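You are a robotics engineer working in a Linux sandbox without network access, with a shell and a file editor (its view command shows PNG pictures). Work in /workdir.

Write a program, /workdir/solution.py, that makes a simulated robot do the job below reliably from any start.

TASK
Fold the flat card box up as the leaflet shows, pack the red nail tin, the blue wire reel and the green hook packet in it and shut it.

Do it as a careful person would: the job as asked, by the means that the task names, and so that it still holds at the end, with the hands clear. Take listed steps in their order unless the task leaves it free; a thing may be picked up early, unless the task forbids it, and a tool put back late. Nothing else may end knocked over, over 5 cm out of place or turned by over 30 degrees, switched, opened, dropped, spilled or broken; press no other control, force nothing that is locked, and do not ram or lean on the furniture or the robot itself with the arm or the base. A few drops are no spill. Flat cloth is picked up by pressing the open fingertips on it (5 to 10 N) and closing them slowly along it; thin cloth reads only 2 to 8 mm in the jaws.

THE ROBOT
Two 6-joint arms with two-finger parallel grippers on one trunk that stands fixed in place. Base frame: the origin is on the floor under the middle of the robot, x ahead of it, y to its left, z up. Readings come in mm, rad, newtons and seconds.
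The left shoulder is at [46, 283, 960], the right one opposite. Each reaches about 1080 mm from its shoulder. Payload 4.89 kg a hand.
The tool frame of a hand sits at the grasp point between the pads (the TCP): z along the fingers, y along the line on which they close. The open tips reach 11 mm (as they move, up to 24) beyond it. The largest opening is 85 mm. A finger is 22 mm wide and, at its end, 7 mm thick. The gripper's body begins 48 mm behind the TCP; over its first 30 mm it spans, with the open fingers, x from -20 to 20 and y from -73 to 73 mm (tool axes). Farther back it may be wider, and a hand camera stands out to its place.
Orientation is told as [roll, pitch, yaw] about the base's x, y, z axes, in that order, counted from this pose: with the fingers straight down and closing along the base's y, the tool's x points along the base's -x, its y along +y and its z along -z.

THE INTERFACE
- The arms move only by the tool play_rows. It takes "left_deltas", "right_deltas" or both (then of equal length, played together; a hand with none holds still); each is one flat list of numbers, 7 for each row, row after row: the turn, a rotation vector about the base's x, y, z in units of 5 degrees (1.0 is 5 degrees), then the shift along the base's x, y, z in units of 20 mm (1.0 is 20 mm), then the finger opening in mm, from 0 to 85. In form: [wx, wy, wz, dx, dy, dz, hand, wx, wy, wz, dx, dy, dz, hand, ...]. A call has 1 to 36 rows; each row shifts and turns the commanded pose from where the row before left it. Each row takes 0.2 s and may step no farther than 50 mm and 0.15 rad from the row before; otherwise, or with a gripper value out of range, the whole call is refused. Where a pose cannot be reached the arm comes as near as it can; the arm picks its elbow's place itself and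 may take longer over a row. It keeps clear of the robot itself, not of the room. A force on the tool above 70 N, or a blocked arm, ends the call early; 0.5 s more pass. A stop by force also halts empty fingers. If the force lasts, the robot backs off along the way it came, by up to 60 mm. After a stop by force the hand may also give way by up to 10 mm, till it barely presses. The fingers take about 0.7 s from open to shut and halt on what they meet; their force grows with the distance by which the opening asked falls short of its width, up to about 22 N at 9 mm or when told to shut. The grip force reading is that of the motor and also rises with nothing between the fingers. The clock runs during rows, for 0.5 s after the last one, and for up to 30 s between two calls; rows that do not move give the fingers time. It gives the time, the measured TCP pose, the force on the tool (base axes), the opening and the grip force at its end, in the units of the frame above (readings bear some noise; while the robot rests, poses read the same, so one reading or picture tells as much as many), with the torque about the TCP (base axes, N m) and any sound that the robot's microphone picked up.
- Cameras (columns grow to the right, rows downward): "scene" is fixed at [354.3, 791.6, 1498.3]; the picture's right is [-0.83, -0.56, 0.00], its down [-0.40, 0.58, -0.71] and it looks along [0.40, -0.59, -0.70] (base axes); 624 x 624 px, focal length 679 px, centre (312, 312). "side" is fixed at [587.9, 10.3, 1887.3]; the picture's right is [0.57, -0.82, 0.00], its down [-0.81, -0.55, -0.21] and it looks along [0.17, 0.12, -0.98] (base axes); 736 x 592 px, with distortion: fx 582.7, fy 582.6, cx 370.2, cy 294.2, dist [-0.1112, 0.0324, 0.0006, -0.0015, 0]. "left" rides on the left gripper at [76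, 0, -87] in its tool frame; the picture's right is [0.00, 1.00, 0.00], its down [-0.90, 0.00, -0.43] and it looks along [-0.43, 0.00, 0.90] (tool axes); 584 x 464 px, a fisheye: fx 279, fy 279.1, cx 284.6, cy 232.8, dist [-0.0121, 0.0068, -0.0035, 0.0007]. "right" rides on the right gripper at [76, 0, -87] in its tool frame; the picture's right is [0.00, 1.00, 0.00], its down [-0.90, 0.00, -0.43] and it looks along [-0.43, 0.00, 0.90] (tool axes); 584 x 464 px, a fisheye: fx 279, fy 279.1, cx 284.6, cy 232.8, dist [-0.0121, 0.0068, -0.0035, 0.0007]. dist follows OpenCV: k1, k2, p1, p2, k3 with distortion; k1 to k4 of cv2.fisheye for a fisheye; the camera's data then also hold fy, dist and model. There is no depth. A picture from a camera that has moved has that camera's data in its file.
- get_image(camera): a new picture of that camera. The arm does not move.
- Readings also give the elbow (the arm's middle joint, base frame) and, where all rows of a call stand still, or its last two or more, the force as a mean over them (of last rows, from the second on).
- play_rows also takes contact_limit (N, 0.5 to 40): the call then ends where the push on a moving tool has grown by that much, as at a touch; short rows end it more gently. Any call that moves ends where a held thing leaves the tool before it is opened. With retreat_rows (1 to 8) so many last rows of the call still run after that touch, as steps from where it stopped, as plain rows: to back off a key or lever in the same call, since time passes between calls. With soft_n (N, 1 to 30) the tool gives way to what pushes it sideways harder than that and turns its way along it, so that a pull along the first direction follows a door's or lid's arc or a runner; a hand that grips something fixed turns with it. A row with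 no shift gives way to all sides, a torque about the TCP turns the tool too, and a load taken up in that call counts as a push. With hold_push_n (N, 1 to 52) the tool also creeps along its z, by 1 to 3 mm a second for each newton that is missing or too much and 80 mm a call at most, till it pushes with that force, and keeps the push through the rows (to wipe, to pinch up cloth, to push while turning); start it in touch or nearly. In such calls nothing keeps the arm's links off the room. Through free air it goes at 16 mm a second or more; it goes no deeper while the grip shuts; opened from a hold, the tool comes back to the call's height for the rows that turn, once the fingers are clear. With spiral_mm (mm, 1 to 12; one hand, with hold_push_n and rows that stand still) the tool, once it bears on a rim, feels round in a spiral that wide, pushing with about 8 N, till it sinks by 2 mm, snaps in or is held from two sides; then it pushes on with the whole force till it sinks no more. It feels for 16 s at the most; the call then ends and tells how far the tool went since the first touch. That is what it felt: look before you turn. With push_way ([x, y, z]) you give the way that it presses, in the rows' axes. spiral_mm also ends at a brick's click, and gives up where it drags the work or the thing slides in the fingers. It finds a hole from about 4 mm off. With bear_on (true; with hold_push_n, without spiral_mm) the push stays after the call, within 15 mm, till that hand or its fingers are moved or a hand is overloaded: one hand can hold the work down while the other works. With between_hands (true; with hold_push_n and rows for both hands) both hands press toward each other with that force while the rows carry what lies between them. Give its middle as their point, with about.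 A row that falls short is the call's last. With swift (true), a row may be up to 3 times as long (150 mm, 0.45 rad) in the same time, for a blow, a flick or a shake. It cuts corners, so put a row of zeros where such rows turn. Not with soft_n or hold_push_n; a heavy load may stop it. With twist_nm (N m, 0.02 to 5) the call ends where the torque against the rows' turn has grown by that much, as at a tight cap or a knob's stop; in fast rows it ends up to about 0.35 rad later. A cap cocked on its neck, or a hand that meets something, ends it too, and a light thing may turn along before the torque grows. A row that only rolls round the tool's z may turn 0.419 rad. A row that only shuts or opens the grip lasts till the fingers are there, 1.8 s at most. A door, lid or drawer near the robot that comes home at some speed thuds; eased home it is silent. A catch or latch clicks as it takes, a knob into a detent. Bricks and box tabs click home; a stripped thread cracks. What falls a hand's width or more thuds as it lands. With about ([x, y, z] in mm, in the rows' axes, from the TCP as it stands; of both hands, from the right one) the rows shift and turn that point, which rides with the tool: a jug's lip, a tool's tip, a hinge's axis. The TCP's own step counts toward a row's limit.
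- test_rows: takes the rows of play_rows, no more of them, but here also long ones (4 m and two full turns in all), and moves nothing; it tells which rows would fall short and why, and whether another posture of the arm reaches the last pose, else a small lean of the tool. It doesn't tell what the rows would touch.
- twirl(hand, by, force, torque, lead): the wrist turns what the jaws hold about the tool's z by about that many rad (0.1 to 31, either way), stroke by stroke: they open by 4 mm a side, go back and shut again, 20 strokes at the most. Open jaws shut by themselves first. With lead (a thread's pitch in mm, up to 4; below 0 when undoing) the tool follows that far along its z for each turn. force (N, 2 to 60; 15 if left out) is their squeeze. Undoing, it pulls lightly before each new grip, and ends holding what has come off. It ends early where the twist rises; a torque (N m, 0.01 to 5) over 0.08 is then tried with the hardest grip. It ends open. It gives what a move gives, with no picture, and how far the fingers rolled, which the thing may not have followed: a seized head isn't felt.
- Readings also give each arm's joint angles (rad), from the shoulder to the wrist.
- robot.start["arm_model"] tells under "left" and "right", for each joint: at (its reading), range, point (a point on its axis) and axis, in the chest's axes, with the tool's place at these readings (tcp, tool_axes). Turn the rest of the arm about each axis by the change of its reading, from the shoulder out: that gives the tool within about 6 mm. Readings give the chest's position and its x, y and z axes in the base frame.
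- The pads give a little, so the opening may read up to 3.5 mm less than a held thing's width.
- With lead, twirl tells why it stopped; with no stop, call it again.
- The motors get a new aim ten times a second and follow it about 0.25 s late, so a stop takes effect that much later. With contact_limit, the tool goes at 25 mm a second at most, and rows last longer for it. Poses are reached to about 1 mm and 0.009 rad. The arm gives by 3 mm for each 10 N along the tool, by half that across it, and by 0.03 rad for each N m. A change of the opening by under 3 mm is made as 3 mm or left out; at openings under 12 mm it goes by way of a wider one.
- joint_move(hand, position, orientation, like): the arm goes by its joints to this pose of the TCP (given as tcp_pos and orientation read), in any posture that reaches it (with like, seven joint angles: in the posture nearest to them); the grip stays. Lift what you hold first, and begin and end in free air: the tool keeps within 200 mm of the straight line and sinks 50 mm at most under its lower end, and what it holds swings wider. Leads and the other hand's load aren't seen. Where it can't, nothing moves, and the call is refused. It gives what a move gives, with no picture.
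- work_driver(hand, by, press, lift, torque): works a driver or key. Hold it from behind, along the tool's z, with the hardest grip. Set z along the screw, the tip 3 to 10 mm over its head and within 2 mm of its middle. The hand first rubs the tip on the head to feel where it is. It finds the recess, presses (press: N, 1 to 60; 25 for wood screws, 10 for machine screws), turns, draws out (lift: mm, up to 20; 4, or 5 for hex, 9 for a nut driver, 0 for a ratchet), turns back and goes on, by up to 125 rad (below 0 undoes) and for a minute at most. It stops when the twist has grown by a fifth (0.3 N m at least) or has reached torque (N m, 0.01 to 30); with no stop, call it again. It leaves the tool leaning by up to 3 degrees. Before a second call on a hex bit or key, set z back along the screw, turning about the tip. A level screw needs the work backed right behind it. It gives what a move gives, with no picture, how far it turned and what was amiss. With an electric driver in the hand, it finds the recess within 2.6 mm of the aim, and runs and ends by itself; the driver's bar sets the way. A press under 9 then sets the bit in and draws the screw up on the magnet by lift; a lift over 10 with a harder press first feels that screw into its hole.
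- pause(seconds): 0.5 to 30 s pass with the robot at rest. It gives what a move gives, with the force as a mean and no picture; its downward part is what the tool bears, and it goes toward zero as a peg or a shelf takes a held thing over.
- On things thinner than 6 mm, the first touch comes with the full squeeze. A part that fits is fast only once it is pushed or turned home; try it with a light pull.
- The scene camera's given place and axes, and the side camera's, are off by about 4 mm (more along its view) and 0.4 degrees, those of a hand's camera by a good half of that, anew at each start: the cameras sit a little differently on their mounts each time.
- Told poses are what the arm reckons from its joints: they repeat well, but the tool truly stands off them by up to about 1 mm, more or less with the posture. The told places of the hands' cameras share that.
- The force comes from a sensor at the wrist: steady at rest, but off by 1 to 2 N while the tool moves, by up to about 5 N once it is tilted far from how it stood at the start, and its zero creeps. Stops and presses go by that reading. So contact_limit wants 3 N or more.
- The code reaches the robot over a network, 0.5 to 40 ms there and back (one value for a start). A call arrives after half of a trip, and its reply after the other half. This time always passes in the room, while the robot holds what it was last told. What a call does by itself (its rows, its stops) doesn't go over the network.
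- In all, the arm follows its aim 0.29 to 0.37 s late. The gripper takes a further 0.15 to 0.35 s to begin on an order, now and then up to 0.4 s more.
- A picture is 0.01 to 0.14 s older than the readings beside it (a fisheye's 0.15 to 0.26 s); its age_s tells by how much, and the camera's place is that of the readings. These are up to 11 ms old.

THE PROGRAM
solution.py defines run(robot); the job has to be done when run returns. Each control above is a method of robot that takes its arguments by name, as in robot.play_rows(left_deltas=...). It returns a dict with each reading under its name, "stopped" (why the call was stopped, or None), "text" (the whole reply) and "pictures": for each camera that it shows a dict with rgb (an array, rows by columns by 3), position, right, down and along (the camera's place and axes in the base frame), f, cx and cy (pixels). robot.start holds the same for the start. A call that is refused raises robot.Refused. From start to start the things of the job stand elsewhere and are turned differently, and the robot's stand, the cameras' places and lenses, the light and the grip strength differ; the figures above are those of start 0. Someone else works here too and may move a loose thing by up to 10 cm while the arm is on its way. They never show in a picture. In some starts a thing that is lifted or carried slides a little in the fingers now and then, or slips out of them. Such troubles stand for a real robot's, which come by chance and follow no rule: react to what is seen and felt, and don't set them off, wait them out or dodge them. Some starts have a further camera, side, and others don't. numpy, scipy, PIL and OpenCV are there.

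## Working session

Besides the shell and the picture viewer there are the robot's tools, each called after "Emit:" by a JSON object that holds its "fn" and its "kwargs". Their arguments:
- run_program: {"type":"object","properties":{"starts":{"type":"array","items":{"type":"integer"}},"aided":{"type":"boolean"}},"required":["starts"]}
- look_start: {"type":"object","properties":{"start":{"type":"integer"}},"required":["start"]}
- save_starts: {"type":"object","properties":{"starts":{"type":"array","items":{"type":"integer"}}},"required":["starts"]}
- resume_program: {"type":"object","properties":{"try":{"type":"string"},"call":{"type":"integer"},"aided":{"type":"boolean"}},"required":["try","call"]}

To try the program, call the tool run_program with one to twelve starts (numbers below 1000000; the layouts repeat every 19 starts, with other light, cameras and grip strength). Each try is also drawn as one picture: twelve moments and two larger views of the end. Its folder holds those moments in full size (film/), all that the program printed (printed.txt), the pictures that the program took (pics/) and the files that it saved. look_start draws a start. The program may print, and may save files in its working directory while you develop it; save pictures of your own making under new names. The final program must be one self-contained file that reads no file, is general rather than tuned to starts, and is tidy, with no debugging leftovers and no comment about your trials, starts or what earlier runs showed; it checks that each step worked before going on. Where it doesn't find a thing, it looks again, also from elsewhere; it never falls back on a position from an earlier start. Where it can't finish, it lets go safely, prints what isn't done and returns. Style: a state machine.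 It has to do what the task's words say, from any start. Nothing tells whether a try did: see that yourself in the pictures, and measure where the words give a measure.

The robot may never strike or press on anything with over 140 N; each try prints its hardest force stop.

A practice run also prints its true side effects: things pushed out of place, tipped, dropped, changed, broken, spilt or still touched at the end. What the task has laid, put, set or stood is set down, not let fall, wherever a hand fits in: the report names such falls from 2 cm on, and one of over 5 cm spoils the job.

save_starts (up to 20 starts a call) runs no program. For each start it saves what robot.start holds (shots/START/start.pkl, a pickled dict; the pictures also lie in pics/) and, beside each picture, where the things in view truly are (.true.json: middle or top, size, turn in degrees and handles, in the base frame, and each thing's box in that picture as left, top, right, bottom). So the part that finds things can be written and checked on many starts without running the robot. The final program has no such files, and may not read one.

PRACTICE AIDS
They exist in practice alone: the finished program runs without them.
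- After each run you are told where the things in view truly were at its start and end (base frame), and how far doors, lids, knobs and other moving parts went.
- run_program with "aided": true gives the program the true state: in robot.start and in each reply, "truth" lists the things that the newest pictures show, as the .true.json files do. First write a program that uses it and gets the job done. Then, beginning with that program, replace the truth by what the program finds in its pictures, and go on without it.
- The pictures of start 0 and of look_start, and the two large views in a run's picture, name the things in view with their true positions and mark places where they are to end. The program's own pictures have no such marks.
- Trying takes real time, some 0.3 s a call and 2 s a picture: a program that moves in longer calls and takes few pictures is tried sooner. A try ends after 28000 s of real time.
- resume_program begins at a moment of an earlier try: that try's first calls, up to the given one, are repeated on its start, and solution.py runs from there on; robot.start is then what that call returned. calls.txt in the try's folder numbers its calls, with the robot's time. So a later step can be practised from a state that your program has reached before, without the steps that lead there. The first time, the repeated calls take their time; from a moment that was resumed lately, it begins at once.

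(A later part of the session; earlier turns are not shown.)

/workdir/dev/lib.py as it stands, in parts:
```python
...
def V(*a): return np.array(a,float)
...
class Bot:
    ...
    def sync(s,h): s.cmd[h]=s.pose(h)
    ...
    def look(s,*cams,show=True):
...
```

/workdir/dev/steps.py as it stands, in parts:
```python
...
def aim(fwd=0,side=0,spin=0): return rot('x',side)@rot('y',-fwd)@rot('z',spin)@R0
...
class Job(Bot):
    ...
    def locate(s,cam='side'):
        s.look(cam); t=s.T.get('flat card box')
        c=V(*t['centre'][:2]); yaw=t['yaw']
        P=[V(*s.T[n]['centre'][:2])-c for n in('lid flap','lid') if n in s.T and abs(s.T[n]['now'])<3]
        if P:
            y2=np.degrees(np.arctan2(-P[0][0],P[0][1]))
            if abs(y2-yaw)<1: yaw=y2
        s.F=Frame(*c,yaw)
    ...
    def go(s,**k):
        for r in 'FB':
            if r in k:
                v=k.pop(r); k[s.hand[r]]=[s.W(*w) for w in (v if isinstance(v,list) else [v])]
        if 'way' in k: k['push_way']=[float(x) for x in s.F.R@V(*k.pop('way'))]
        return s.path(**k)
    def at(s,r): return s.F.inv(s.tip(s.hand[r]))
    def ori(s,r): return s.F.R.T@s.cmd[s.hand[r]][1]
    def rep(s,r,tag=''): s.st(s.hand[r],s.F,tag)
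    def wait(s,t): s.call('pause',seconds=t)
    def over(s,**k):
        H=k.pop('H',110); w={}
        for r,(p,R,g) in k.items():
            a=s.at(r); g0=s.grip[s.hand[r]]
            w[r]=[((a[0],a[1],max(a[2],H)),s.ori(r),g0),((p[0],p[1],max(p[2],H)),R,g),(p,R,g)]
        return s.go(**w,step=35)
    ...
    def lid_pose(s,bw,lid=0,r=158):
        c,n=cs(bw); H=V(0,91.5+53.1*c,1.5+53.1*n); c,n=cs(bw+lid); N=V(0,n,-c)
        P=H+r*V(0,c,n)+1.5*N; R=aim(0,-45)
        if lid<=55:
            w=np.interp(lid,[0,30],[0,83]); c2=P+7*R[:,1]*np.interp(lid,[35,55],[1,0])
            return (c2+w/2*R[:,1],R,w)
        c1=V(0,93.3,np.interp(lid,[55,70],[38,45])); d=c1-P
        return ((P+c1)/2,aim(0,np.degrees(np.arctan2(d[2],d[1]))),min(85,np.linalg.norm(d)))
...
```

```bash
cd /workdir && cat dev/steps.py && cat dev/e3.py && cat B L M
```

```text
UP=V(0,0,1)
def aim(fwd=0,side=0,spin=0): return rot('x',side)@rot('y',-fwd)@rot('z',spin)@R0
def cs(d): return np.cos(np.radians(d)),np.sin(np.radians(d))
class Job(Bot):
    hand={'F':'right','B':'left'}
    def locate(s,cam='side'):
        s.look(cam); t=s.T.get('flat card box')
        c=V(*t['centre'][:2]); yaw=t['yaw']
        P=[V(*s.T[n]['centre'][:2])-c for n in('lid flap','lid') if n in s.T and abs(s.T[n]['now'])<3]
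        if P:
            y2=np.degrees(np.arctan2(-P[0][0],P[0][1]))
            if abs(y2-yaw)<1: yaw=y2
        s.F=Frame(*c,yaw)
    def W(s,p,R,g): return (s.F(*p),s.F.R@R,g)
    def go(s,**k):
        for r in 'FB':
            if r in k:
                v=k.pop(r); k[s.hand[r]]=[s.W(*w) for w in (v if isinstance(v,list) else [v])]
        if 'way' in k: k['push_way']=[float(x) for x in s.F.R@V(*k.pop('way'))]
        return s.path(**k)
    def at(s,r): return s.F.inv(s.tip(s.hand[r]))
    def ori(s,r): return s.F.R.T@s.cmd[s.hand[r]][1]
    def rep(s,r,tag=''): s.st(s.hand[r],s.F,tag)
    def wait(s,t): s.call('pause',seconds=t)
    def over(s,**k):
        H=k.pop('H',110); w={}
        for r,(p,R,g) in k.items():
            a=s.at(r); g0=s.grip[s.hand[r]]
            w[r]=[((a[0],a[1],max(a[2],H)),s.ori(r),g0),((p[0],p[1],max(p[2],H)),R,g),(p,R,g)]
        return s.go(**w,step=35)
    def rise(s,*rs,H=110):
        s.go(**{r:((*s.at(r)[:2],max(H,s.at(r)[2])),s.ori(r),s.grip[s.hand[r]]) for r in rs},step=25)
    def unpress(s,r):
        s.go(**{r:(s.at(r)+UP*32,s.ori(r),0)},step=12); s.sync(s.hand[r])
    def home(s,*rs):
        for r in rs:
            s.over(**{r:((-30,-210,130),aim(0,10),0) if r=='F' else ((-30,250,130),aim(0,-10),0)})
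    def press(s,r,force):
        R=s.ori(r); a=s.at(r)
        s.go(**{r:((a[0],a[1],-6),R,0)},contact_limit=4,step=3)
        s.go(**{r:(s.at(r),R,0)},hold=5,hold_push_n=force,way=(0,0,-1),bear_on=True)
    def drag(s,x,y):
        for _ in range(3):
            s.locate(); o,yaw=s.F.o,s.F.yaw
            if np.hypot(x-o[0],y-o[1])<6 and abs(yaw)<2: return
            pF,pB=(0,-110),(0,230); RF,RB=aim(10,10),aim(10,-10)
            s.over(F=((*pF,16),RF,0),B=((*pB,16),RB,0),H=40)
            for r,p,R in(('F',pF,RF),('B',pB,RB)): s.go(**{r:((*p,-5),R,0)},contact_limit=4,step=3)
            zF,zB=s.at('F')[2]-5,s.at('B')[2]-5
            s.go(F=((*pF,zF),RF,0),B=((*pB,zB),RB,0),step=3)
            s.F=Frame(x+.25*(x-o[0]),y+.25*(y-o[1]),-.25*yaw)
            s.go(F=((*pF,zF),RF,0),B=((*pB,zB),RB,0),step=8); s.rep('F');s.rep('B')
            s.rise('F','B',H=40)
    def lift_edge(s,r,hinge,n,L,R,half,push=15,out=True):
        h=V(*hinge,0); n=V(*n,0); start=h-n*(L+half+5)
        s.go(**{r:(start-6*UP,R,0)},contact_limit=3,step=2)
        z=s.at(r)[2]+0.3; s.rep(r,'table')
        s.go(**{r:(start+n*12+z*UP,R,0)},contact_limit=4,step=1); s.rep(r,'edge')
        p=s.at(r); p[2]=z
        arc=lambda a: n*L*(1-cs(a)[0])+UP*L*cs(a)[1]
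        s.go(**{r:[(p,R,0)]*4+[(p+arc(a),R,0) for a in np.linspace(0,27,int(L/6)+2)[1:]]},hold_push_n=push,way=n); s.rep(r,'arc1')
        p=s.at(r)-arc(27)
        s.go(**{r:[(p+arc(a),R,0) for a in np.linspace(27,57,int(L/6)+3)[1:]]},hold_push_n=push-2,way=n*.77-UP*.64); s.rep(r,'arc2')
        a=s.at(r); b=h-n*(L+half+6)
        s.go(**{r:[(a+UP*3-n*4,R,0),(b+UP*a[2],R,0),(b+UP*6,R,0)][:3 if out else 2]},step=10)
    def sweep(s,r,hinge,n,R,corner,pts,tag='swept',**k):
        h=V(*hinge,1.5); n=V(*n,0)
        w=[(h+rad*(-n*cs(a)[0]+UP*cs(a)[1])+1.5*(-n*cs(a)[1]-UP*cs(a)[0])-corner,R,0) for a,rad in pts]
        s.go(**{r:w},step=7,hold=2,**k)
        if tag: s.rep(r,tag)
    def set_side(s,sw,top=154,t=15):
        sw([(a,41) for a in list(range(100,top,9))+[top]]); s.look('side'); s.wait(t)
        sw([(a,41) for a in range(top-10,59,-8)],tag=None)
    def far_side(s):
        s.locate(); R=aim(0,10); v=-40
        s.over(B=((-20,v,18),aim(0,-35),0)); s.over(F=((171,v,8),R,0)); s.press('B',40)
        s.lift_edge('F',(101.5,v),(-1,0),53.2,R,11); s.locate()
        sw=lambda pts,**k: s.sweep('F',(101.5,v),(-1,0),R,V(-11,0,0),pts,**k)
        sw([(10,53),(30,47),(50,43),(70,41),(80,41),(90,41)],tag=None); s.set_side(sw)
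        s.rise('F'); s.unpress('B'); s.look('side')
    def near_side(s):
        R=aim(35,10); c=-11*R[:,0]; v=-40
        s.over(B=((10,40,18),aim(0,-35),0)); s.over(F=((-185,v,-25),R,0)); s.press('B',25); s.locate()
        sw=lambda pts,**k: s.sweep('F',(-101.5,v),(1,0),R,c,pts,**k)
        sw([(-20,60),(-18,45)]+[(a,41) for a in range(0,91,10)],tag=None); s.set_side(sw)
        s.rise('F'); s.unpress('B'); s.look('side')
    def ear(s,r,su,sv,t=5,top=157):
        def P(a,w,z=36,out=0):
            c,n=cs(a); return ((su*(102.5+out-41*n),sv*(88.2+41*c),z),aim(0,0,su*sv*(a-90)),w)
        s.over(**{r:P(0,56,out=12)},H=85)
        s.go(**{r:[P(0,14),P(0,0)]},hold=4,step=4); s.rep(r,'grip')
        if DEV: s.look('side')
        s.go(**{r:[P(a,0) for a in np.linspace(0,top,24)]},hold=1); s.rep(r,'turned')
        if t: s.wait(t)
        if DEV: s.look('side')
        s.go(**{r:[P(a,0) for a in np.linspace(top,90,11)]+[P(90,20)]},hold=3)
        s.go(**{r:P(90,20,75)},step=13)
        if DEV: s.look('side')
    def ears(s):
        s.over(B=((0,55,18),aim(0,-35),0)); s.press('B',20); s.locate()
        s.ear('F',-1,-1); s.ear('F',1,-1); s.home('F'); s.unpress('B'); s.home('B')
        s.over(F=((0,-55,18),aim(0,35),0)); s.press('F',20); s.locate()
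        s.ear('B',1,1); s.ear('B',-1,1); s.home('B'); s.unpress('F'); s.home('F'); s.look('side','scene')
    def raise_pose(s,a,u=0,tilt=45):
        c,n=cs(a); R=aim(0,tilt)
        return (V(u,-91.5-98*c-1.5*n,1.5+98*n-1.5*c)-7*R[:,1],R,0)
    def roll_pose(s,phi):
        c,n=cs(phi); wt=min(phi*.8,95); ch,nh=cs(wt)
        P=V(0,-91.5+6.6*nh,54.8+6.6*ch)+np.interp(phi,[110,145],[39,54])*V(0,n,c)+1.5*V(0,-c,n); P[2]=max(P[2],6)
        if phi<=64:
            R=aim(0,45); w=np.interp(phi,[0,20],[30,65]); c2=P-7*R[:,1]*np.interp(phi,[35,55],[1,0])
            return (c2-w/2*R[:,1],R,w)
        c1=V(0,-93.3,min(np.interp(phi,[64,120],[32,26]),P[2])); d=P-c1
        return ((P+c1)/2,aim(0,np.degrees(np.arctan2(d[2],d[1]))),np.linalg.norm(d))
    def front(s):
        s.over(B=((0,40,18),aim(0,-35),0)); s.press('B',40); s.locate()
        u=-93; R=aim(0,45)
        s.over(F=((u,-245,-30),R,0))
        s.go(F=[s.raise_pose(a,u) for a in range(-14,56,6)]+[s.raise_pose(a,np.interp(a,[55,80],[u,0])) for a in range(60,91,5)],step=10,hold=1); s.rep('F','up'); s.locate()
        for a,b in((0,102),(108,150)):
            s.go(F=[s.roll_pose(p) for p in range(a,b+1,6)],step=5,hold=3); s.rep('F',f'roll {b}'); s.look('side')
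        for w in(26,18,10):
            s.go(F=((0,-93.3+w/2,6+(26-w)/8),aim(),w),hold=4,step=3); s.rep('F','close'); s.look('side')
        s.go(F=((0,-88.2,8),aim(),0),hold=6); s.rep('F','pinch'); s.look('side')
        s.go(F=((0,-88.2,8),aim(),30),hold=3); s.rise('F'); s.look('side','scene')
    def seat(s):
        s.over(F=((0,-88.2,70),aim(),0)); s.go(F=((0,-88.2,50),aim(),0),contact_limit=4,step=2); s.rep('F','top'); s.look('side')
        s.go(F=(s.at('F'),aim(),0),hold=8,hold_push_n=20,way=(0,0,-1)); s.rep('F','seat'); s.say(s.last['text'][-300:]); s.look('side')
        s.unpress('F'); s.look('side')
    def crease(s,sw,top,t,r=32):
        sw([(a,r) for a in list(range(100,top,9))+[top]]); s.look('side'); s.wait(t)
        sw([(a,r) for a in range(top-10,69,-10)],tag=None)
    def flap(s,top=165,t=8):
        R=aim(0,0,-90)
        s.over(F=((0,215,18),aim(0,35),0),H=100); s.press('F',40); s.locate()
        s.over(B=((0,380,8),R,0))
        s.lift_edge('B',(0,317.6),(0,-1),45,R,11); s.locate()
        sw=lambda pts,**k: s.sweep('B',(0,317.6),(0,-1),R,V(0,-11,0),pts,**k)
        sw([(10,45),(30,39),(50,35),(70,33),(80,32),(90,32)],tag=None); s.crease(sw,top,t)
        s.rise('B'); s.look('side')
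    def wings(s,top=160,t=8):
        R=aim(0,-10); v=255
        s.over(B=((158,v,8),R,0))
        s.lift_edge('B',(97,v),(-1,0),44,R,11); s.locate()
        sw=lambda pts,**k: s.sweep('B',(97,v),(-1,0),R,V(-11,0,0),pts,**k)
        sw([(10,44),(30,39),(50,35),(70,33),(80,32),(90,32)],tag=None); s.crease(sw,top,t)
        s.rise('B'); s.look('side')
        R=aim(35,-10); c=-11*R[:,0]
        s.over(B=((-170,v,-25),R,0))
        sw=lambda pts,**k: s.sweep('B',(-97,v),(1,0),R,c,pts,**k)
        sw([(-22,50),(-20,36)]+[(a,32) for a in range(0,91,10)],tag=None); s.crease(sw,top-6,t+6,r=36)
        s.rise('B'); s.look('side')
    def hold_top(s,force=15):
        R=aim(0,45); s.over(F=((0,-84.5,70),R,0),H=90); s.go(F=((0,-84.5,54),R,0),contact_limit=4,step=2); s.rep('F')
        s.go(F=(s.at('F'),R,0),hold=5,hold_push_n=force,way=(0,0,-1),bear_on=True); s.rep('F')
    def tilt_lid(s,top=80):
        def P(a,w,back=0):
            Q=rot('x',a); R=Q@aim(0,-27); c,n=cs(63)
            return (V(0,91.5,1.5)+Q@V(0,226.1+22*c,22*n)-back*R[:,2],R,w)
        s.over(B=P(0,40,45),H=90); s.go(B=P(0,40),step=15)
        s.go(B=P(0,0),hold=4); s.rep('B','flap grip')
        s.go(B=[P(a,0) for a in range(4,top+1,4)],hold=1); s.rep('B'); s.look('side')
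        s.go(B=[P(a,0) for a in range(top-4,31,-4)]+[P(32,36)],hold=3)
        s.go(B=P(32,36,50),step=15)
    def lid_pose(s,bw,lid=0,r=158):
        c,n=cs(bw); H=V(0,91.5+53.1*c,1.5+53.1*n); c,n=cs(bw+lid); N=V(0,n,-c)
        P=H+r*V(0,c,n)+1.5*N; R=aim(0,-45)
        if lid<=55:
            w=np.interp(lid,[0,30],[0,83]); c2=P+7*R[:,1]*np.interp(lid,[35,55],[1,0])
            return (c2+w/2*R[:,1],R,w)
        c1=V(0,93.3,np.interp(lid,[55,70],[38,45])); d=c1-P
        return ((P+c1)/2,aim(0,np.degrees(np.arctan2(d[2],d[1]))),min(85,np.linalg.norm(d)))
    def tuck_pose(s,lid,flap,out=0,h=22):
        c,n=cs(90+lid); root=V(0,91.5+173*c,54.6+173*n); c,n=cs(90+lid+flap); N=V(0,n,-c); R=aim(0,45)
        return (root+h*V(0,c,n)+(1.5+out)*N-7*R[:,1]*np.clip(-6*N@R[:,1],-1,1),R,0)
    def shut(s):
        s.hold_top(); s.locate(); s.tilt_lid(); s.look('side')
        R=aim(0,-45)
        s.go(B=[((0,370,220),aim(0,-10),0),((0,375,70),R,0),s.lid_pose(16)],step=35)
        s.go(B=[s.lid_pose(a,r=np.interp(a,[60,90],[158,70])) for a in range(18,91,3)],step=15,hold=1); s.rep('B','up'); s.locate()
        s.go(B=[s.lid_pose(90,a,70) for a in range(0,49,4)],step=15,hold=1); s.rep('B','48'); s.look('side')
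        s.go(F=[(s.at('F')+V(0,-6,20),s.ori('F'),0),((0,-150,110),aim(0,45),0)],step=10); s.sync('right'); s.locate()
        s.go(B=[s.lid_pose(90,a,70) for a in np.linspace(50,70,8)],step=8,hold=2); s.rep('B',70); s.look('side')
        s.go(F=[s.tuck_pose(70,50,15)]+[s.tuck_pose(70,g) for g in range(50,111,6)],step=8,hold=2); s.rep('F','tuck'); s.rep('B'); s.look('side')
        L=np.linspace(70,78.5,8)
        s.go(F=[s.tuck_pose(a,110) for a in L],B=[s.lid_pose(90,a,70) for a in L],hold=2); s.rep('F','in'); s.rep('B'); s.look('side')
        s.go(F=[(s.at('F')+V(0,-20,3),aim(0,45),0),((0,-200,110),aim(0,30),0)],step=8); s.look('side')
        s.go(B=[s.lid_pose(90,a,70) for a in np.linspace(80,92,8)],hold=2); s.rep('B'); s.look('side')
        s.go(B=(s.at('B')+V(0,5,60),s.ori('B'),85),step=6); s.look('side'); s.over(B=((-50,500,250),aim(),0),H=150); s.wait(20); s.look('side','scene')
DEV=True
def run(robot):
    s=Job(robot); s.locate(); s.seat(); s.home('F'); s.unpress('B'); s.over(B=((-30,400,130),aim(0,-10),0)); s.flap(top=118,t=1); s.wings(); s.over(B=((-30,400,130),aim(0,-10),0)); s.unpress('F'); s.shut()
#!/bin/bash
cd /workdir; cat dev/lib.py dev/steps.py dev/e3.py > solution.py; python3 -m py_compile solution.py
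#!/bin/bash
d=$(ls -d /workdir/runs/* | tail -${2:-1} | head -1); echo $d; tail -n ${1:-200} $d/log.txt | cut -c1-300
#!/usr/bin/env python3
# M cam n [cols] : montage of the last n pictures of that camera in the last run
import sys,glob,os
from PIL import Image
d=os.environ.get('RUN') and glob.glob('/workdir/runs/'+os.environ['RUN']+'*')[0] or sorted(glob.glob('/workdir/runs/*'))[-1]
fs=sorted(glob.glob(f'{d}/pics/*_{sys.argv[1]}.png'))
sel=sys.argv[2]
fs=[fs[int(i)] for i in sel.split(',') if i] if ',' in sel else fs[-int(sel):]
C=int(sys.argv[3]) if len(sys.argv)>3 else 3
ims=[Image.open(f) for f in fs]; w,h=ims[0].size
im=Image.new('RGB',(w*min(C,len(ims)),h*((len(ims)+C-1)//C)))
for i,a in enumerate(ims): im.paste(a.rotate(180) if sys.argv[1] in('left','right') else a,(w*(i%C),h*(i//C)))
im.save('/tmp/a.png'); print([os.path.basename(f) for f in fs])
```

View /workdir/start0/pics/000_scene.png

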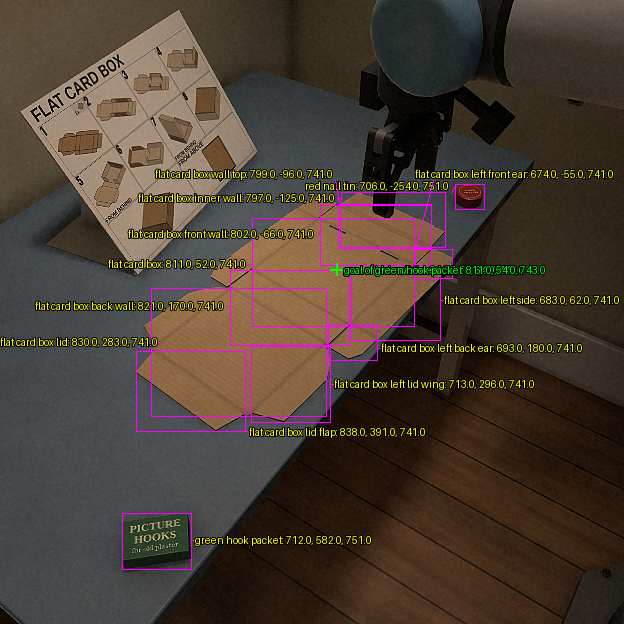

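View /workdir/start0/pics/000_side.png

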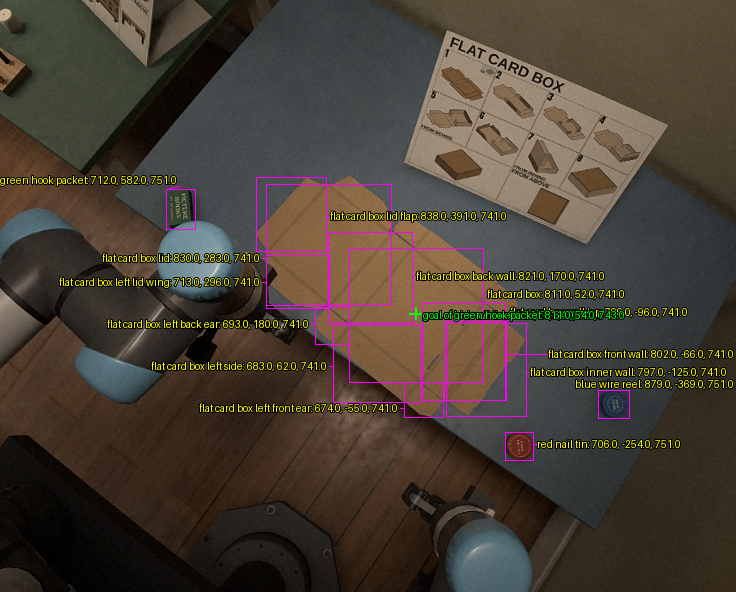

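```bash
cd /workdir && ./L 80; ls runs/027_start5 runs/027_start5/pics | head -100; tail -50 runs/027_start5/calls.txt | cut -c1-150; cat dev/vis.py; ls dev pics shots/0 shots/0/pics
```

```text
/workdir/runs/027_start5
[1]    T ([735.0, 20.0, 741.0], -1.0, 0) FW=89.6 IW=101.5 LBE=90.9 LFE=89.6 LS=89.2 RBE=91.2 RS=90.1 WT=77.5
[3]    note ['heard: click, click']
[3] top right tip [  0.4 -87.9  56.6] F [-0.3 -0.5  0.9] w 0.0 t 276.3
[4]    T ([735.0, 20.0, 741.0], -1.0, 0) FW=89.5 IW=98.1 LBE=90.9 LFE=89.6 LS=89.1 RBE=91.2 RS=90.1 WT=81.0
[5] seat right tip [  0.8 -87.1  55.6] F [-3.  -0.8 18.2] w 0.0 t 278.8
[5] 0
right_grasp_force: 32.3
right_joint angles: [0.304, 0.81, 0.0, 1.276, 2.087, 1.567, 0.328]
right_elbow: [351.8, -321.0, 1252.9]
right joints allow a turn about the tool's z of: [2.618, -3.316]
chest position: [-1.5, 0.0, 960.0]
chest axes: [[1.0, 0.0, 0.0017], [0.0, 1.0, 0.0], [-0.0017, 0.0, 1.0]]
[6]    T ([735.0, 20.0, 741.0], -1.0, 0) FW=90.4 IW=93.1 LBE=90.9 LFE=90.0 LS=89.1 RBE=91.2 RS=90.1 WT=86.1
[8]    T ([735.0, 20.0, 741.0], -1.0, 0) FW=89.5 IW=92.9 LBE=90.9 LFE=89.6 LS=89.1 RBE=91.2 RS=90.1 WT=86.3
[15]    T ([735.0, 20.0, 742.0], -1.0, 0) IW=92.9 LBE=90.9 LS=89.1 RBE=91.2 RS=90.1 WT=86.3
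[17] table left tip [  0.5 379.   -0.6] F [-0.5 -0.5  0.2] w 0.0 t 303.1
[18] edge left tip [  0.1 373.7  -0.5] F [-0.3  0.6 -1. ] w 0.0 t 305.5
[19] arc1 left tip [  0.2 368.9  20.3] F [-1.3 11.3  0.1] w 0.0 t 308.6
[20] arc2 left tip [  0.  351.1  39.2] F [-4.   8.4  6.4] w 0.0 t 311.1
[22]    T ([735.0, 20.0, 742.0], -1.0, 0) IW=92.9 LBE=90.9 LS=89.1 LF=27.4 RBE=91.2 RS=90.1 WT=86.3
[24] swept left tip [ -0.1 313.1  27.4] F [-0.1  3.7 -0.2] w 0.0 t 318.2
[25]    T ([735.0, 20.0, 742.0], -1.0, 0) IW=92.9 LBE=90.9 LS=89.1 LF=123.0 RBE=91.1 RS=90.1 WT=86.3
[29]    T ([735.0, 20.0, 742.0], -1.0, 0) IW=92.9 LBE=90.9 LS=89.1 LF=66.7 RBE=91.1 RS=90.1 WT=86.3
[31] table left tip [157.8 251.9   0. ] F [ 0.  -0.6 -0.5] w 0.0 t 328.8
[32] edge left tip [152.7 253.2   0.2] F [ 0.5 -0.8 -1. ] w 0.0 t 331.2
[33] arc1 left tip [147.3 253.2  21.1] F [10.5 -0.3 -1.9] w 0.0 t 334.3
[34] arc2 left tip [129.9 253.1  39.1] F [ 9.4 -0.4  5.9] w 0.0 t 336.8
[36]    T ([735.0, 20.0, 742.0], -1.0, 0) IW=93.0 LBE=90.8 LS=89.1 LF=66.7 RBE=91.1 RLW=28.0 RS=90.1 WT=86.3
[38] swept left tip [ 75.9 254.3  11.3] F [ 3.8 -1.5  2.4] w 0.0 t 344.9
[39]    T ([735.0, 21.0, 742.0], -1.0, 0) IW=93.0 LBE=90.8 LS=89.1 LF=66.7 RBE=91.1 RLW=164.1 RS=90.1 WT=86.3
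[43]    T ([735.0, 21.0, 742.0], -1.0, 0) IW=93.0 LBE=90.8 LS=89.1 LF=66.6 RBE=91.1 RLW=98.1 RS=90.1 WT=86.3
[46] swept left tip [-80.9 253.1  12.2] F [-11.2   1.1   9. ] w 0.0 t 368.5
[47]    T ([735.0, 21.0, 742.0], -1.0, 0) IW=93.0 LBE=90.8 LLW=149.0 LS=89.0 LF=66.6 RBE=91.1 RLW=98.1 RS=90.1 WT=86.3
[51]    T ([736.0, 21.0, 742.0], -1.0, 0) IW=93.0 LBE=90.8 LLW=91.3 LS=89.0 LF=66.6 RBE=91.1 RLW=98.1 RS=90.0 WT=86.2
[55]  right tip [  0.9 -84.2  59.2] F [-0.5 -1.6  4.5] w 0.0 t 396.4
[56]  right tip [  1.  -83.9  58.2] F [-2.5 -2.2 13.1] w 0.0 t 398.3
[57]    T ([736.0, 21.0, 742.0], -1.0, 0) FW=89.5 IW=93.0 LBE=90.8 LFE=89.6 LLW=91.3 LS=89.0 LF=66.6 RBE=91.1 RS=90.0 WT=86.3
[60] flap grip left tip [ -2.9 325.   16.5] F [ 1.3 -4.7 -0.2] w 2.9 t 403.9
[61]  left tip [ -4.1 112.9 233.5] F [-4.6  3.1  6.9] w 2.9 t 408.8
[62]    T ([735.0, 21.0, 741.0], -1.0, 0) BW=71.0 FW=89.5 IW=92.9 LFE=89.6 LLW=91.3 LS=89.0 LID=13.1 LF=59.3 RLW=98.1 RS=90.0 WT=86.3
[65]    T ([736.0, 20.0, 741.0], -1.0, 0) FW=89.7 IW=92.9 LFE=89.9 LLW=91.3 LS=89.0 LF=63.2 RBE=91.1 RLW=98.1 RS=90.0 WT=86.3
[67] up left tip [ -3.2  97.4 114.4] F [ 0.4 -1.8 -0.8] w 0.0 t 423.1
[68]    T ([736.0, 20.0, 741.0], -1.0, 0) BW=84.2 FW=89.9 IW=92.9 LBE=90.8 LFE=90.0 LLW=91.2 LID=8.6 LF=63.2 RBE=91.1 RLW=98.0 WT=86.4
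[69] 48 left tip [-2.6 71.4 66.6] F [ 0.7 -1.  -0.7] w 83.6 t 426.6
[70]    T ([736.0, 20.0, 741.0], -1.0, 0) BW=90.5 FW=89.9 IW=92.6 LBE=90.8 LFE=90.1 LLW=91.2 LID=49.7 LF=63.2 RBE=91.1 RLW=98.0 WT=86.6
[72]    T ([736.0, 15.0, 741.0], -1.0, 0) BW=90.5 FW=89.5 IW=92.6 LBE=90.8 LLW=91.2 LS=89.1 LID=47.7 LF=63.2 RBE=91.1 RLW=98.0 WT=86.6
[73] 70 left tip [-2.3 59.3 58.1] F [ 1.1 -1.1 -0.1] w 76.8 t 432.1
[74]    T ([736.0, 2.0, 741.0], -1.0, 0) BW=90.5 FW=89.5 IW=92.6 LBE=90.8 LFE=89.6 LLW=91.2 LID=68.1 LF=63.2 RBE=91.0 RLW=98.0 WT=86.6
[75] tuck right tip [  1.6 -80.   86.9] F [-1.4 -6.7  4.2] w 0.0 t 437.0
[75]  left tip [-2.3 60.3 57. ] F [ 1.8  2.9 -2.3] w 77.1 t 437.0
[76]    T ([736.0, 16.0, 741.0], -1.0, 0) BW=86.5 FW=89.5 IW=92.6 LBE=90.4 LFE=89.6 LLW=91.2 LID=79.3 LF=77.7 RBE=90.9 RLW=98.0 WT=86.6
[77] in right tip [  2.3 -86.1  72.6] F [ -0.9 -14.5  22.9] w 0.0 t 439.8
[77]  left tip [-2.2 59.7 57.9] F [-1.6  6.6  7.3] w 76.8 t 439.8
[78]    T ([736.0, 16.0, 741.0], -1.0, 0) BW=86.4 FW=89.5 IW=92.6 LBE=89.3 LFE=89.6 LLW=91.1 LID=80.0 LF=76.4 RBE=89.4 RLW=97.9 WT=86.6
[79]    note ['stopped in row 5 (left hand): the held thing left the tool; the commanded pose is now the measured one']
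[81]    T ([735.0, 15.0, 741.0], -1.0, 0) BW=90.4 IW=92.6 LBE=90.0 LLW=91.0 LS=89.0 LID=80.8 LF=67.1 RBE=90.0 RLW=97.8 RS=90.0 WT=86.6
[82]  left tip [-2.1 55.3 51.9] F [-2.9 -1.  12.5] w 73.9 t 447.2
[83]    T ([736.0, 14.0, 741.0], -1.0, 0) BW=90.5 IW=92.7 LBE=90.0 LLW=91.0 LS=89.1 LID=87.0 LF=29.1 RBE=90.1 RLW=97.8 RS=90.0 WT=86.6
[85]    T ([735.0, 8.0, 741.0], -1.0, 0) BW=82.8 FW=89.5 LBE=89.1 LLW=91.0 LS=89.1 LID=61.4 LF=51.6 RBE=89.3 RLW=97.8 RS=90.0 WT=86.5
[89]    T ([735.0, 8.0, 741.0], -1.0, 0) FW=89.5 IW=92.7 LFE=89.6 LLW=91.0 LS=89.1 LID=51.1 LF=51.7 RBE=89.0 RLW=97.8 RS=90.0 WT=86.5
runs/027_start5:
calls.txt
film
film.png
log.txt
pics
printed.txt
solution.py

runs/027_start5/pics:
147_side.json
147_side.png
150_side.json
150_side.png
152_side.json
152_side.png
154_side.json
154_side.png
162_side.json
162_side.png
170_side.json
170_side.png
173_side.json
173_side.png
178_side.json
178_side.png
186_side.json
186_side.png
189_side.json
189_side.png
194_side.json
194_side.png
198_side.json
198_side.png
203_side.json
203_side.png
209_side.json
209_side.png
215_side.json
215_side.png
218_side.json
218_side.png
221_side.json
221_side.png
224_side.json
224_side.png
226_side.json
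226_side.png
228_side.json
228_side.png
230_side.json
230_side.png
232_side.json
232_side.png
235_side.json
235_side.png
237_side.json
237_side.png
240_side.json
240_side.png
244_side.json
244_side.png
245_scene.json
245_scene.png
154 353.4 s pause
155 356.3 s play_rows
156 357.8 s play_rows
157 357.8 s get_image
158 361.3 s play_rows
159 365.8 s play_rows
160 368.5 s play_rows
161 368.5 s get_image
162 383.1 s pause
163 385.8 s play_rows
164 387.2 s play_rows
165 387.2 s get_image
166 389.6 s play_rows
167 390.8 s play_rows
168 394.1 s play_rows
169 396.4 s play_rows
170 398.3 s play_rows
171 398.3 s get_image
172 400.9 s play_rows
173 402.2 s play_rows
174 403.9 s play_rows
175 408.8 s play_rows
176 408.8 s get_image
177 412.7 s play_rows
178 414.2 s play_rows
179 414.2 s get_image
180 417.1 s play_rows
181 423.1 s play_rows
182 423.1 s get_image
183 426.6 s play_rows
184 426.6 s get_image
185 429.3 s play_rows
186 429.3 s get_image
187 432.1 s play_rows
188 432.1 s get_image
189 437.0 s play_rows
190 437.0 s get_image
191 439.8 s play_rows
192 439.8 s get_image
193 441.1 s play_rows
194 444.4 s play_rows
195 444.4 s get_image
196 447.2 s play_rows
197 447.2 s get_image
198 450.1 s play_rows
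199 450.1 s get_image
200 454.2 s play_rows
201 474.7 s pause
202 474.7 s get_image
203 474.7 s get_image
import numpy as np, cv2, json
from PIL import Image
def loadpic(path):
    d=json.load(open(path.replace('.png','.json'))); d['rgb']=np.array(Image.open(path).convert('RGB')); return d
def project(c,P):
    P=np.asarray(P,float); d=P-np.array(c['position'])
    x=d@np.array(c['right']); y=d@np.array(c['down']); z=d@np.array(c['along'])
    fy=c.get('fy',c['f'])
    if c.get('model')=='fisheye':
        r=np.hypot(x,y)+1e-9; t=np.arctan2(r,z); k=c['dist']; t2=t*t
        s=t*(1+t2*(k[0]+t2*(k[1]+t2*(k[2]+t2*k[3]))))/r
        a,b=x*s,y*s
    else:
        z=np.maximum(z,1e-3); a,b=x/z,y/z
        if 'dist' in c:
            k1,k2,p1,p2,k3=c['dist']; r2=a*a+b*b; g=1+r2*(k1+r2*(k2+r2*k3))
            a,b=a*g+2*p1*a*b+p2*(r2+2*a*a),b*g+p1*(r2+2*b*b)+2*p2*a*b
    return np.stack([c['f']*a+c['cx'],fy*b+c['cy']],-1)
def ortho(c,o,eu,ev,ur,vr,s):
    U,V=np.meshgrid(np.arange(ur[0],ur[1],1/s),np.arange(vr[0],vr[1],1/s))
    P=np.array(o)+U[...,None]*np.array(eu)+V[...,None]*np.array(ev)
    uv=project(c,P).astype(np.float32)
    return cv2.remap(c['rgb'],uv[...,0],uv[...,1],cv2.INTER_CUBIC)
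dev:
__pycache__
base0.py
e1.py
e2.py
e3.py
geo.py
kin.py
lib.py
steps.py
vis.py

pics:

shots/0:
pics
start.pkl

shots/0/pics:
000_left.json
000_left.png
000_left.true.json
000_right.json
000_right.png
000_right.true.json
000_scene.json
000_scene.png
000_scene.true.json
000_side.json
000_side.png
000_side.true.json
```

```bash
cd /workdir && ls runs; ls runs/00[1-3]*/pics | head -60; ls /tmp/*.png; cat shots/0/pics/000_side.true.json | python3 -c "
import json,sys
d=json.load(sys.stdin)
print(d.keys())
for t in d['things']: print(t)
"
```

```text
002_start0
003_start0
004_start0
005_start0
006_start0
007_start0
008_start5
009_start5
010_start5
011_start5
012_start5
013_start5
014_start5
015_start5
016_start5
017_start5
018_start5
019_start5
020_start5
021_start5
022_start5
023_start5
024_start5
025_start5
026_start5
027_start5
runs/002_start0/pics:
000_left.json
000_left.png
000_right.json
000_right.png
000_scene.json
000_scene.png
000_side.json
000_side.png
002_left.json
002_left.png
004_left.json
004_left.png
007_left.json
007_left.png
009_left.json
009_left.png
011_left.json
011_left.png
014_left.json
014_left.png
016_left.json
016_left.png
018_left.json
018_left.png
021_left.json
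021_left.png
023_left.json
023_left.png
025_left.json
025_left.png
026_scene.json
026_scene.png
031_left.json
031_left.png
032_scene.json
032_scene.png

runs/003_start0/pics:
000_left.json
000_left.png
000_right.json
000_right.png
000_scene.json
000_scene.png
000_side.json
000_side.png
014_left.json
014_left.png
016_left.json
016_left.png
019_left.json
019_left.png
021_left.json
021_left.png
024_left.json
024_left.png
026_left.json
026_left.png
029_left.json
/tmp/a.png
/tmp/all_scene.png
/tmp/leaf.png
dict_keys(['time_s', 'things'])
{'name': 'flat card box', 'centre': [811.0, 52.0, 741.0], 'size': [203.0, 183.0, 3.0], 'yaw': -5.0, 'tilt': 0, 'foot_top_z': [740.0, 743.0], 'box': [349, 248, 483, 382]}
{'name': 'red nail tin', 'centre': [706.0, -254.0, 751.0], 'size': [51.0, 51.0, 22.0], 'yaw': 38.0, 'tilt': 0, 'foot_top_z': [740.0, 762.0], 'box': [505, 432, 533, 460]}
{'name': 'flat card box inside', 'top': [811.0, 54.0, 743.0], 'size': [176.0, 146.0], 'yaw': -5.0}
{'name': 'blue wire reel', 'centre': [879.0, -369.0, 751.0], 'size': [52.0, 52.0, 22.0], 'yaw': 43.0, 'tilt': 0, 'foot_top_z': [740.0, 762.0], 'box': [598, 390, 629, 418]}
{'name': 'green hook packet', 'centre': [712.0, 582.0, 751.0], 'size': [75.0, 48.0, 22.0], 'yaw': -136.0, 'tilt': 0, 'foot_top_z': [740.0, 762.0], 'box': [166, 189, 195, 229]}
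{'name': 'flat card box left back ear', 'centre': [693.0, 180.0, 741.0], 'handles': [[705.0, 201.0, 741.0]], 'moves': 'turns', 'axis': [1.0, -0.08, 0.0], 'pivot': [690.0, 150.0, 741.0], 'now': 0.0, 'shut_open': [90.0, 0.0], 'box': [315, 307, 349, 344]}
{'name': 'flat card box left lid wing', 'centre': [713.0, 296.0, 741.0], 'handles': [[697.0, 309.0, 741.0]], 'moves': 'turns', 'axis': [0.08, 1.0, 0.0], 'pivot': [733.0, 290.0, 741.0], 'now': 0.0, 'shut_open': [90.0, 0.0], 'box': [266, 255, 328, 308]}
{'name': 'flat card box left front ear', 'centre': [674.0, -55.0, 741.0], 'handles': [[683.0, -78.0, 741.0]], 'moves': 'turns', 'axis': [-1.0, 0.08, 0.0], 'pivot': [676.0, -25.0, 741.0], 'now': -0.0, 'shut_open': [90.0, 0.0], 'box': [404, 382, 443, 417]}
{'name': 'flat card box left side', 'centre': [683.0, 62.0, 741.0], 'moves': 'turns', 'axis': [0.08, 1.0, 0.0], 'pivot': [710.0, 60.0, 741.0], 'now': 0.0, 'shut_open': [90.0, 0.0], 'box': [333, 325, 420, 402]}
{'name': 'flat card box back wall', 'centre': [821.0, 170.0, 741.0], 'moves': 'turns', 'axis': [1.0, -0.08, 0.0], 'pivot': [819.0, 143.0, 741.0], 'now': -0.0, 'shut_open': [90.0, 0.0], 'box': [329, 232, 412, 323]}
{'name': 'flat card box lid', 'centre': [830.0, 283.0, 741.0], 'moves': 'turns', 'axis': [1.0, -0.08, 0.0], 'pivot': [823.0, 196.0, 741.0], 'now': 0.0, 'shut_open': [90.0, 0.0], 'box': [266, 184, 391, 305]}
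{'name': 'flat card box inner wall', 'centre': [797.0, -125.0, 741.0], 'handles': [[795.0, -143.0, 741.0]], 'moves': 'turns', 'axis': [-1.0, 0.08, 0.0], 'pivot': [799.0, -99.0, 741.0], 'now': -0.0, 'shut_open': [90.0, 0.0], 'box': [446, 323, 526, 416]}
{'name': 'flat card box wall top', 'centre': [799.0, -96.0, 741.0], 'moves': 'turns', 'axis': [-1.0, 0.08, 0.0], 'pivot': [800.0, -92.0, 741.0], 'now': -0.0, 'shut_open': [90.0, 0.0], 'box': [444, 321, 506, 400]}
{'name': 'flat card box front wall', 'centre': [802.0, -66.0, 741.0], 'moves': 'turns', 'axis': [-1.0, 0.08, 0.0], 'pivot': [804.0, -39.0, 741.0], 'now': -0.0, 'shut_open': [90.0, 0.0], 'box': [422, 303, 505, 400]}
{'name': 'flat card box lid flap', 'centre': [838.0, 391.0, 741.0], 'handles': [[840.0, 406.0, 741.0]], 'moves': 'turns', 'axis': [1.0, -0.08, 0.0], 'pivot': [837.0, 369.0, 741.0], 'now': 0.0, 'shut_open': [90.0, 0.0], 'box': [256, 177, 326, 251]}
```

View /tmp/leaf.png

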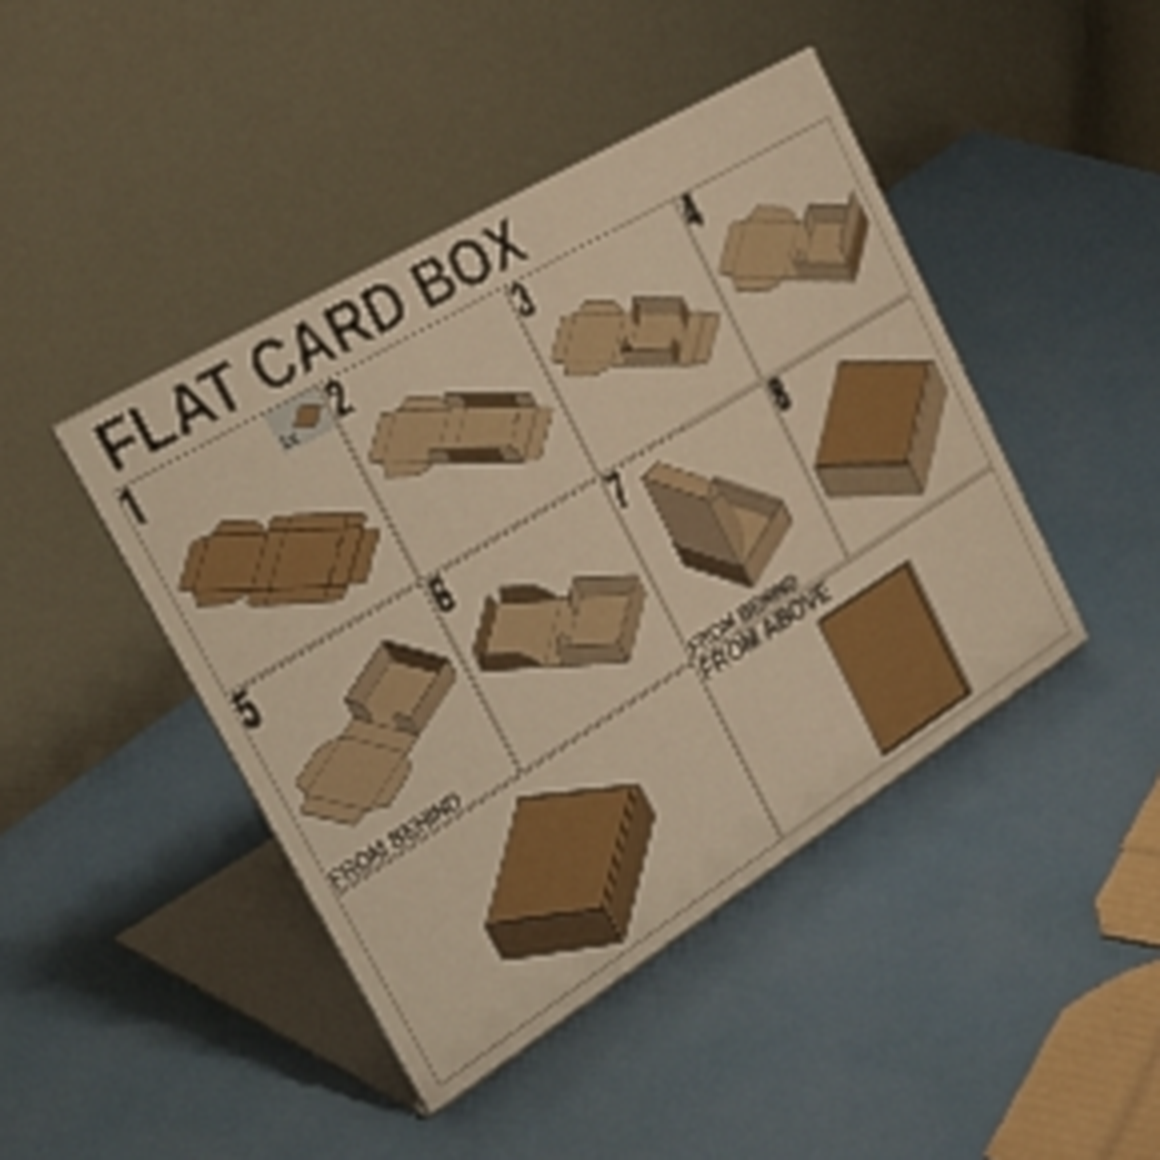

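```bash
cd /workdir && RUN=027 ./M side 8 4; cat runs/027_start5/printed.txt | head -40
```

```text
['226_side.png', '228_side.png', '230_side.png', '232_side.png', '235_side.png', '237_side.png', '240_side.png', '244_side.png']
```

View /tmp/a.png

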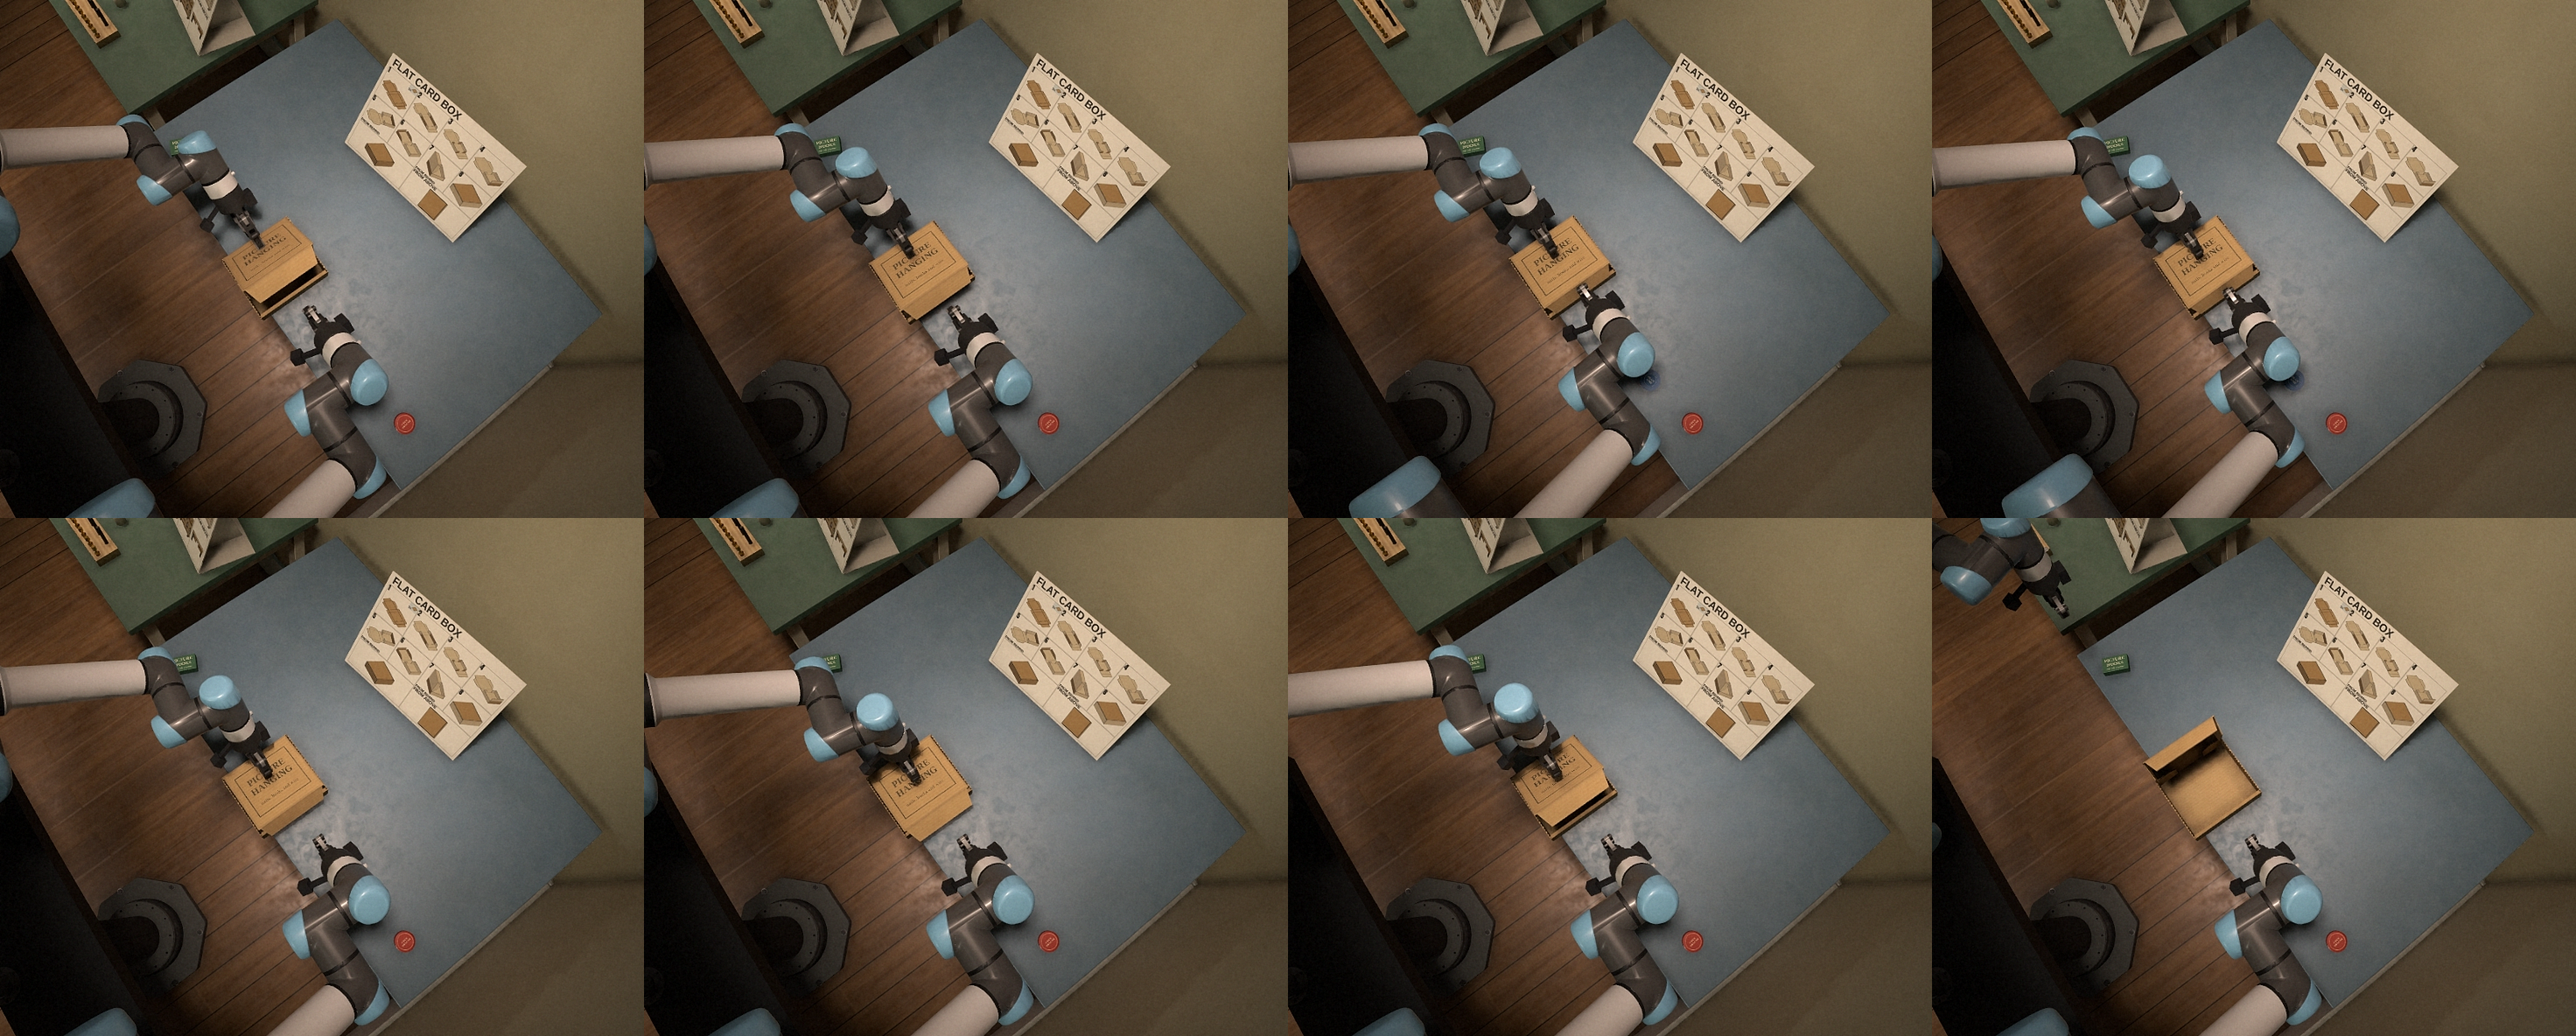

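```bash
cd /workdir && cat >> dev/steps.py <<'EOF'
EOF
cat > dev/e3.py <<'EOF'
def edge_pose(v,z,lean,u=0):
    R=aim(0,lean,90); return (V(u,v,z)+11*R[:,0],R,0)
def run(robot):
    s=Job(robot); s.locate(); s.grip['left']=83.
    s.go(F=[(s.at('F')+V(0,-6,20),s.ori('F'),0),((0,-150,100),aim(0,45),0)],step=10); s.sync('right')
    s.go(F=[edge_pose(-135,90,20),edge_pose(-125,45,20),edge_pose(-94,45,20)],step=15,hold=1); s.rep('F','stop'); s.look('side','right')
    s.go(B=[s.lid_pose(90,a,70) for a in np.linspace(50,68,8)],step=8,hold=2); s.rep('B',68); s.rep('F'); s.look('side','right')
    s.go(F=[edge_pose(-97,45,20),edge_pose(-100,64,20)]+[edge_pose(v,62,np.interp(v,[-97,-76],[20,10])) for v in range(-97,-75,3)],step=8,hold=2); s.rep('F','tuck'); s.rep('B'); s.look('side','right')
    s.go(B=[s.lid_pose(90,a,70) for a in np.linspace(69,78,8)],hold=2); s.rep('F','in'); s.rep('B'); s.look('side','right')
    s.go(F=[edge_pose(-100,64,10),edge_pose(-130,110,10)],step=8); s.look('side','right')
    s.go(B=[s.lid_pose(90,a,70) for a in np.linspace(80,90,8)],hold=2); s.rep('B'); s.look('side','right')
    R=aim(0,15,90)
    s.go(F=[((0,-65,110),R,0),((0,-65,75),R,0)]); s.go(F=((0,-65,52),R,0),contact_limit=12,step=2); s.rep('F','seat'); s.look('side')
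    s.go(B=(s.at('B')+V(0,12,40),s.ori('B'),85),step=6); s.look('side'); s.over(B=((-50,400,250),aim(),0),H=150); s.wait(10)
    s.go(F=(s.at('F')+V(0,0,15),R,0),step=2); s.look('side')
    s.go(F=((0,-170,150),R,0)); s.look('side'); s.wait(30); s.look('side','scene','right')
EOF
./B
```

```text
(no output)
```

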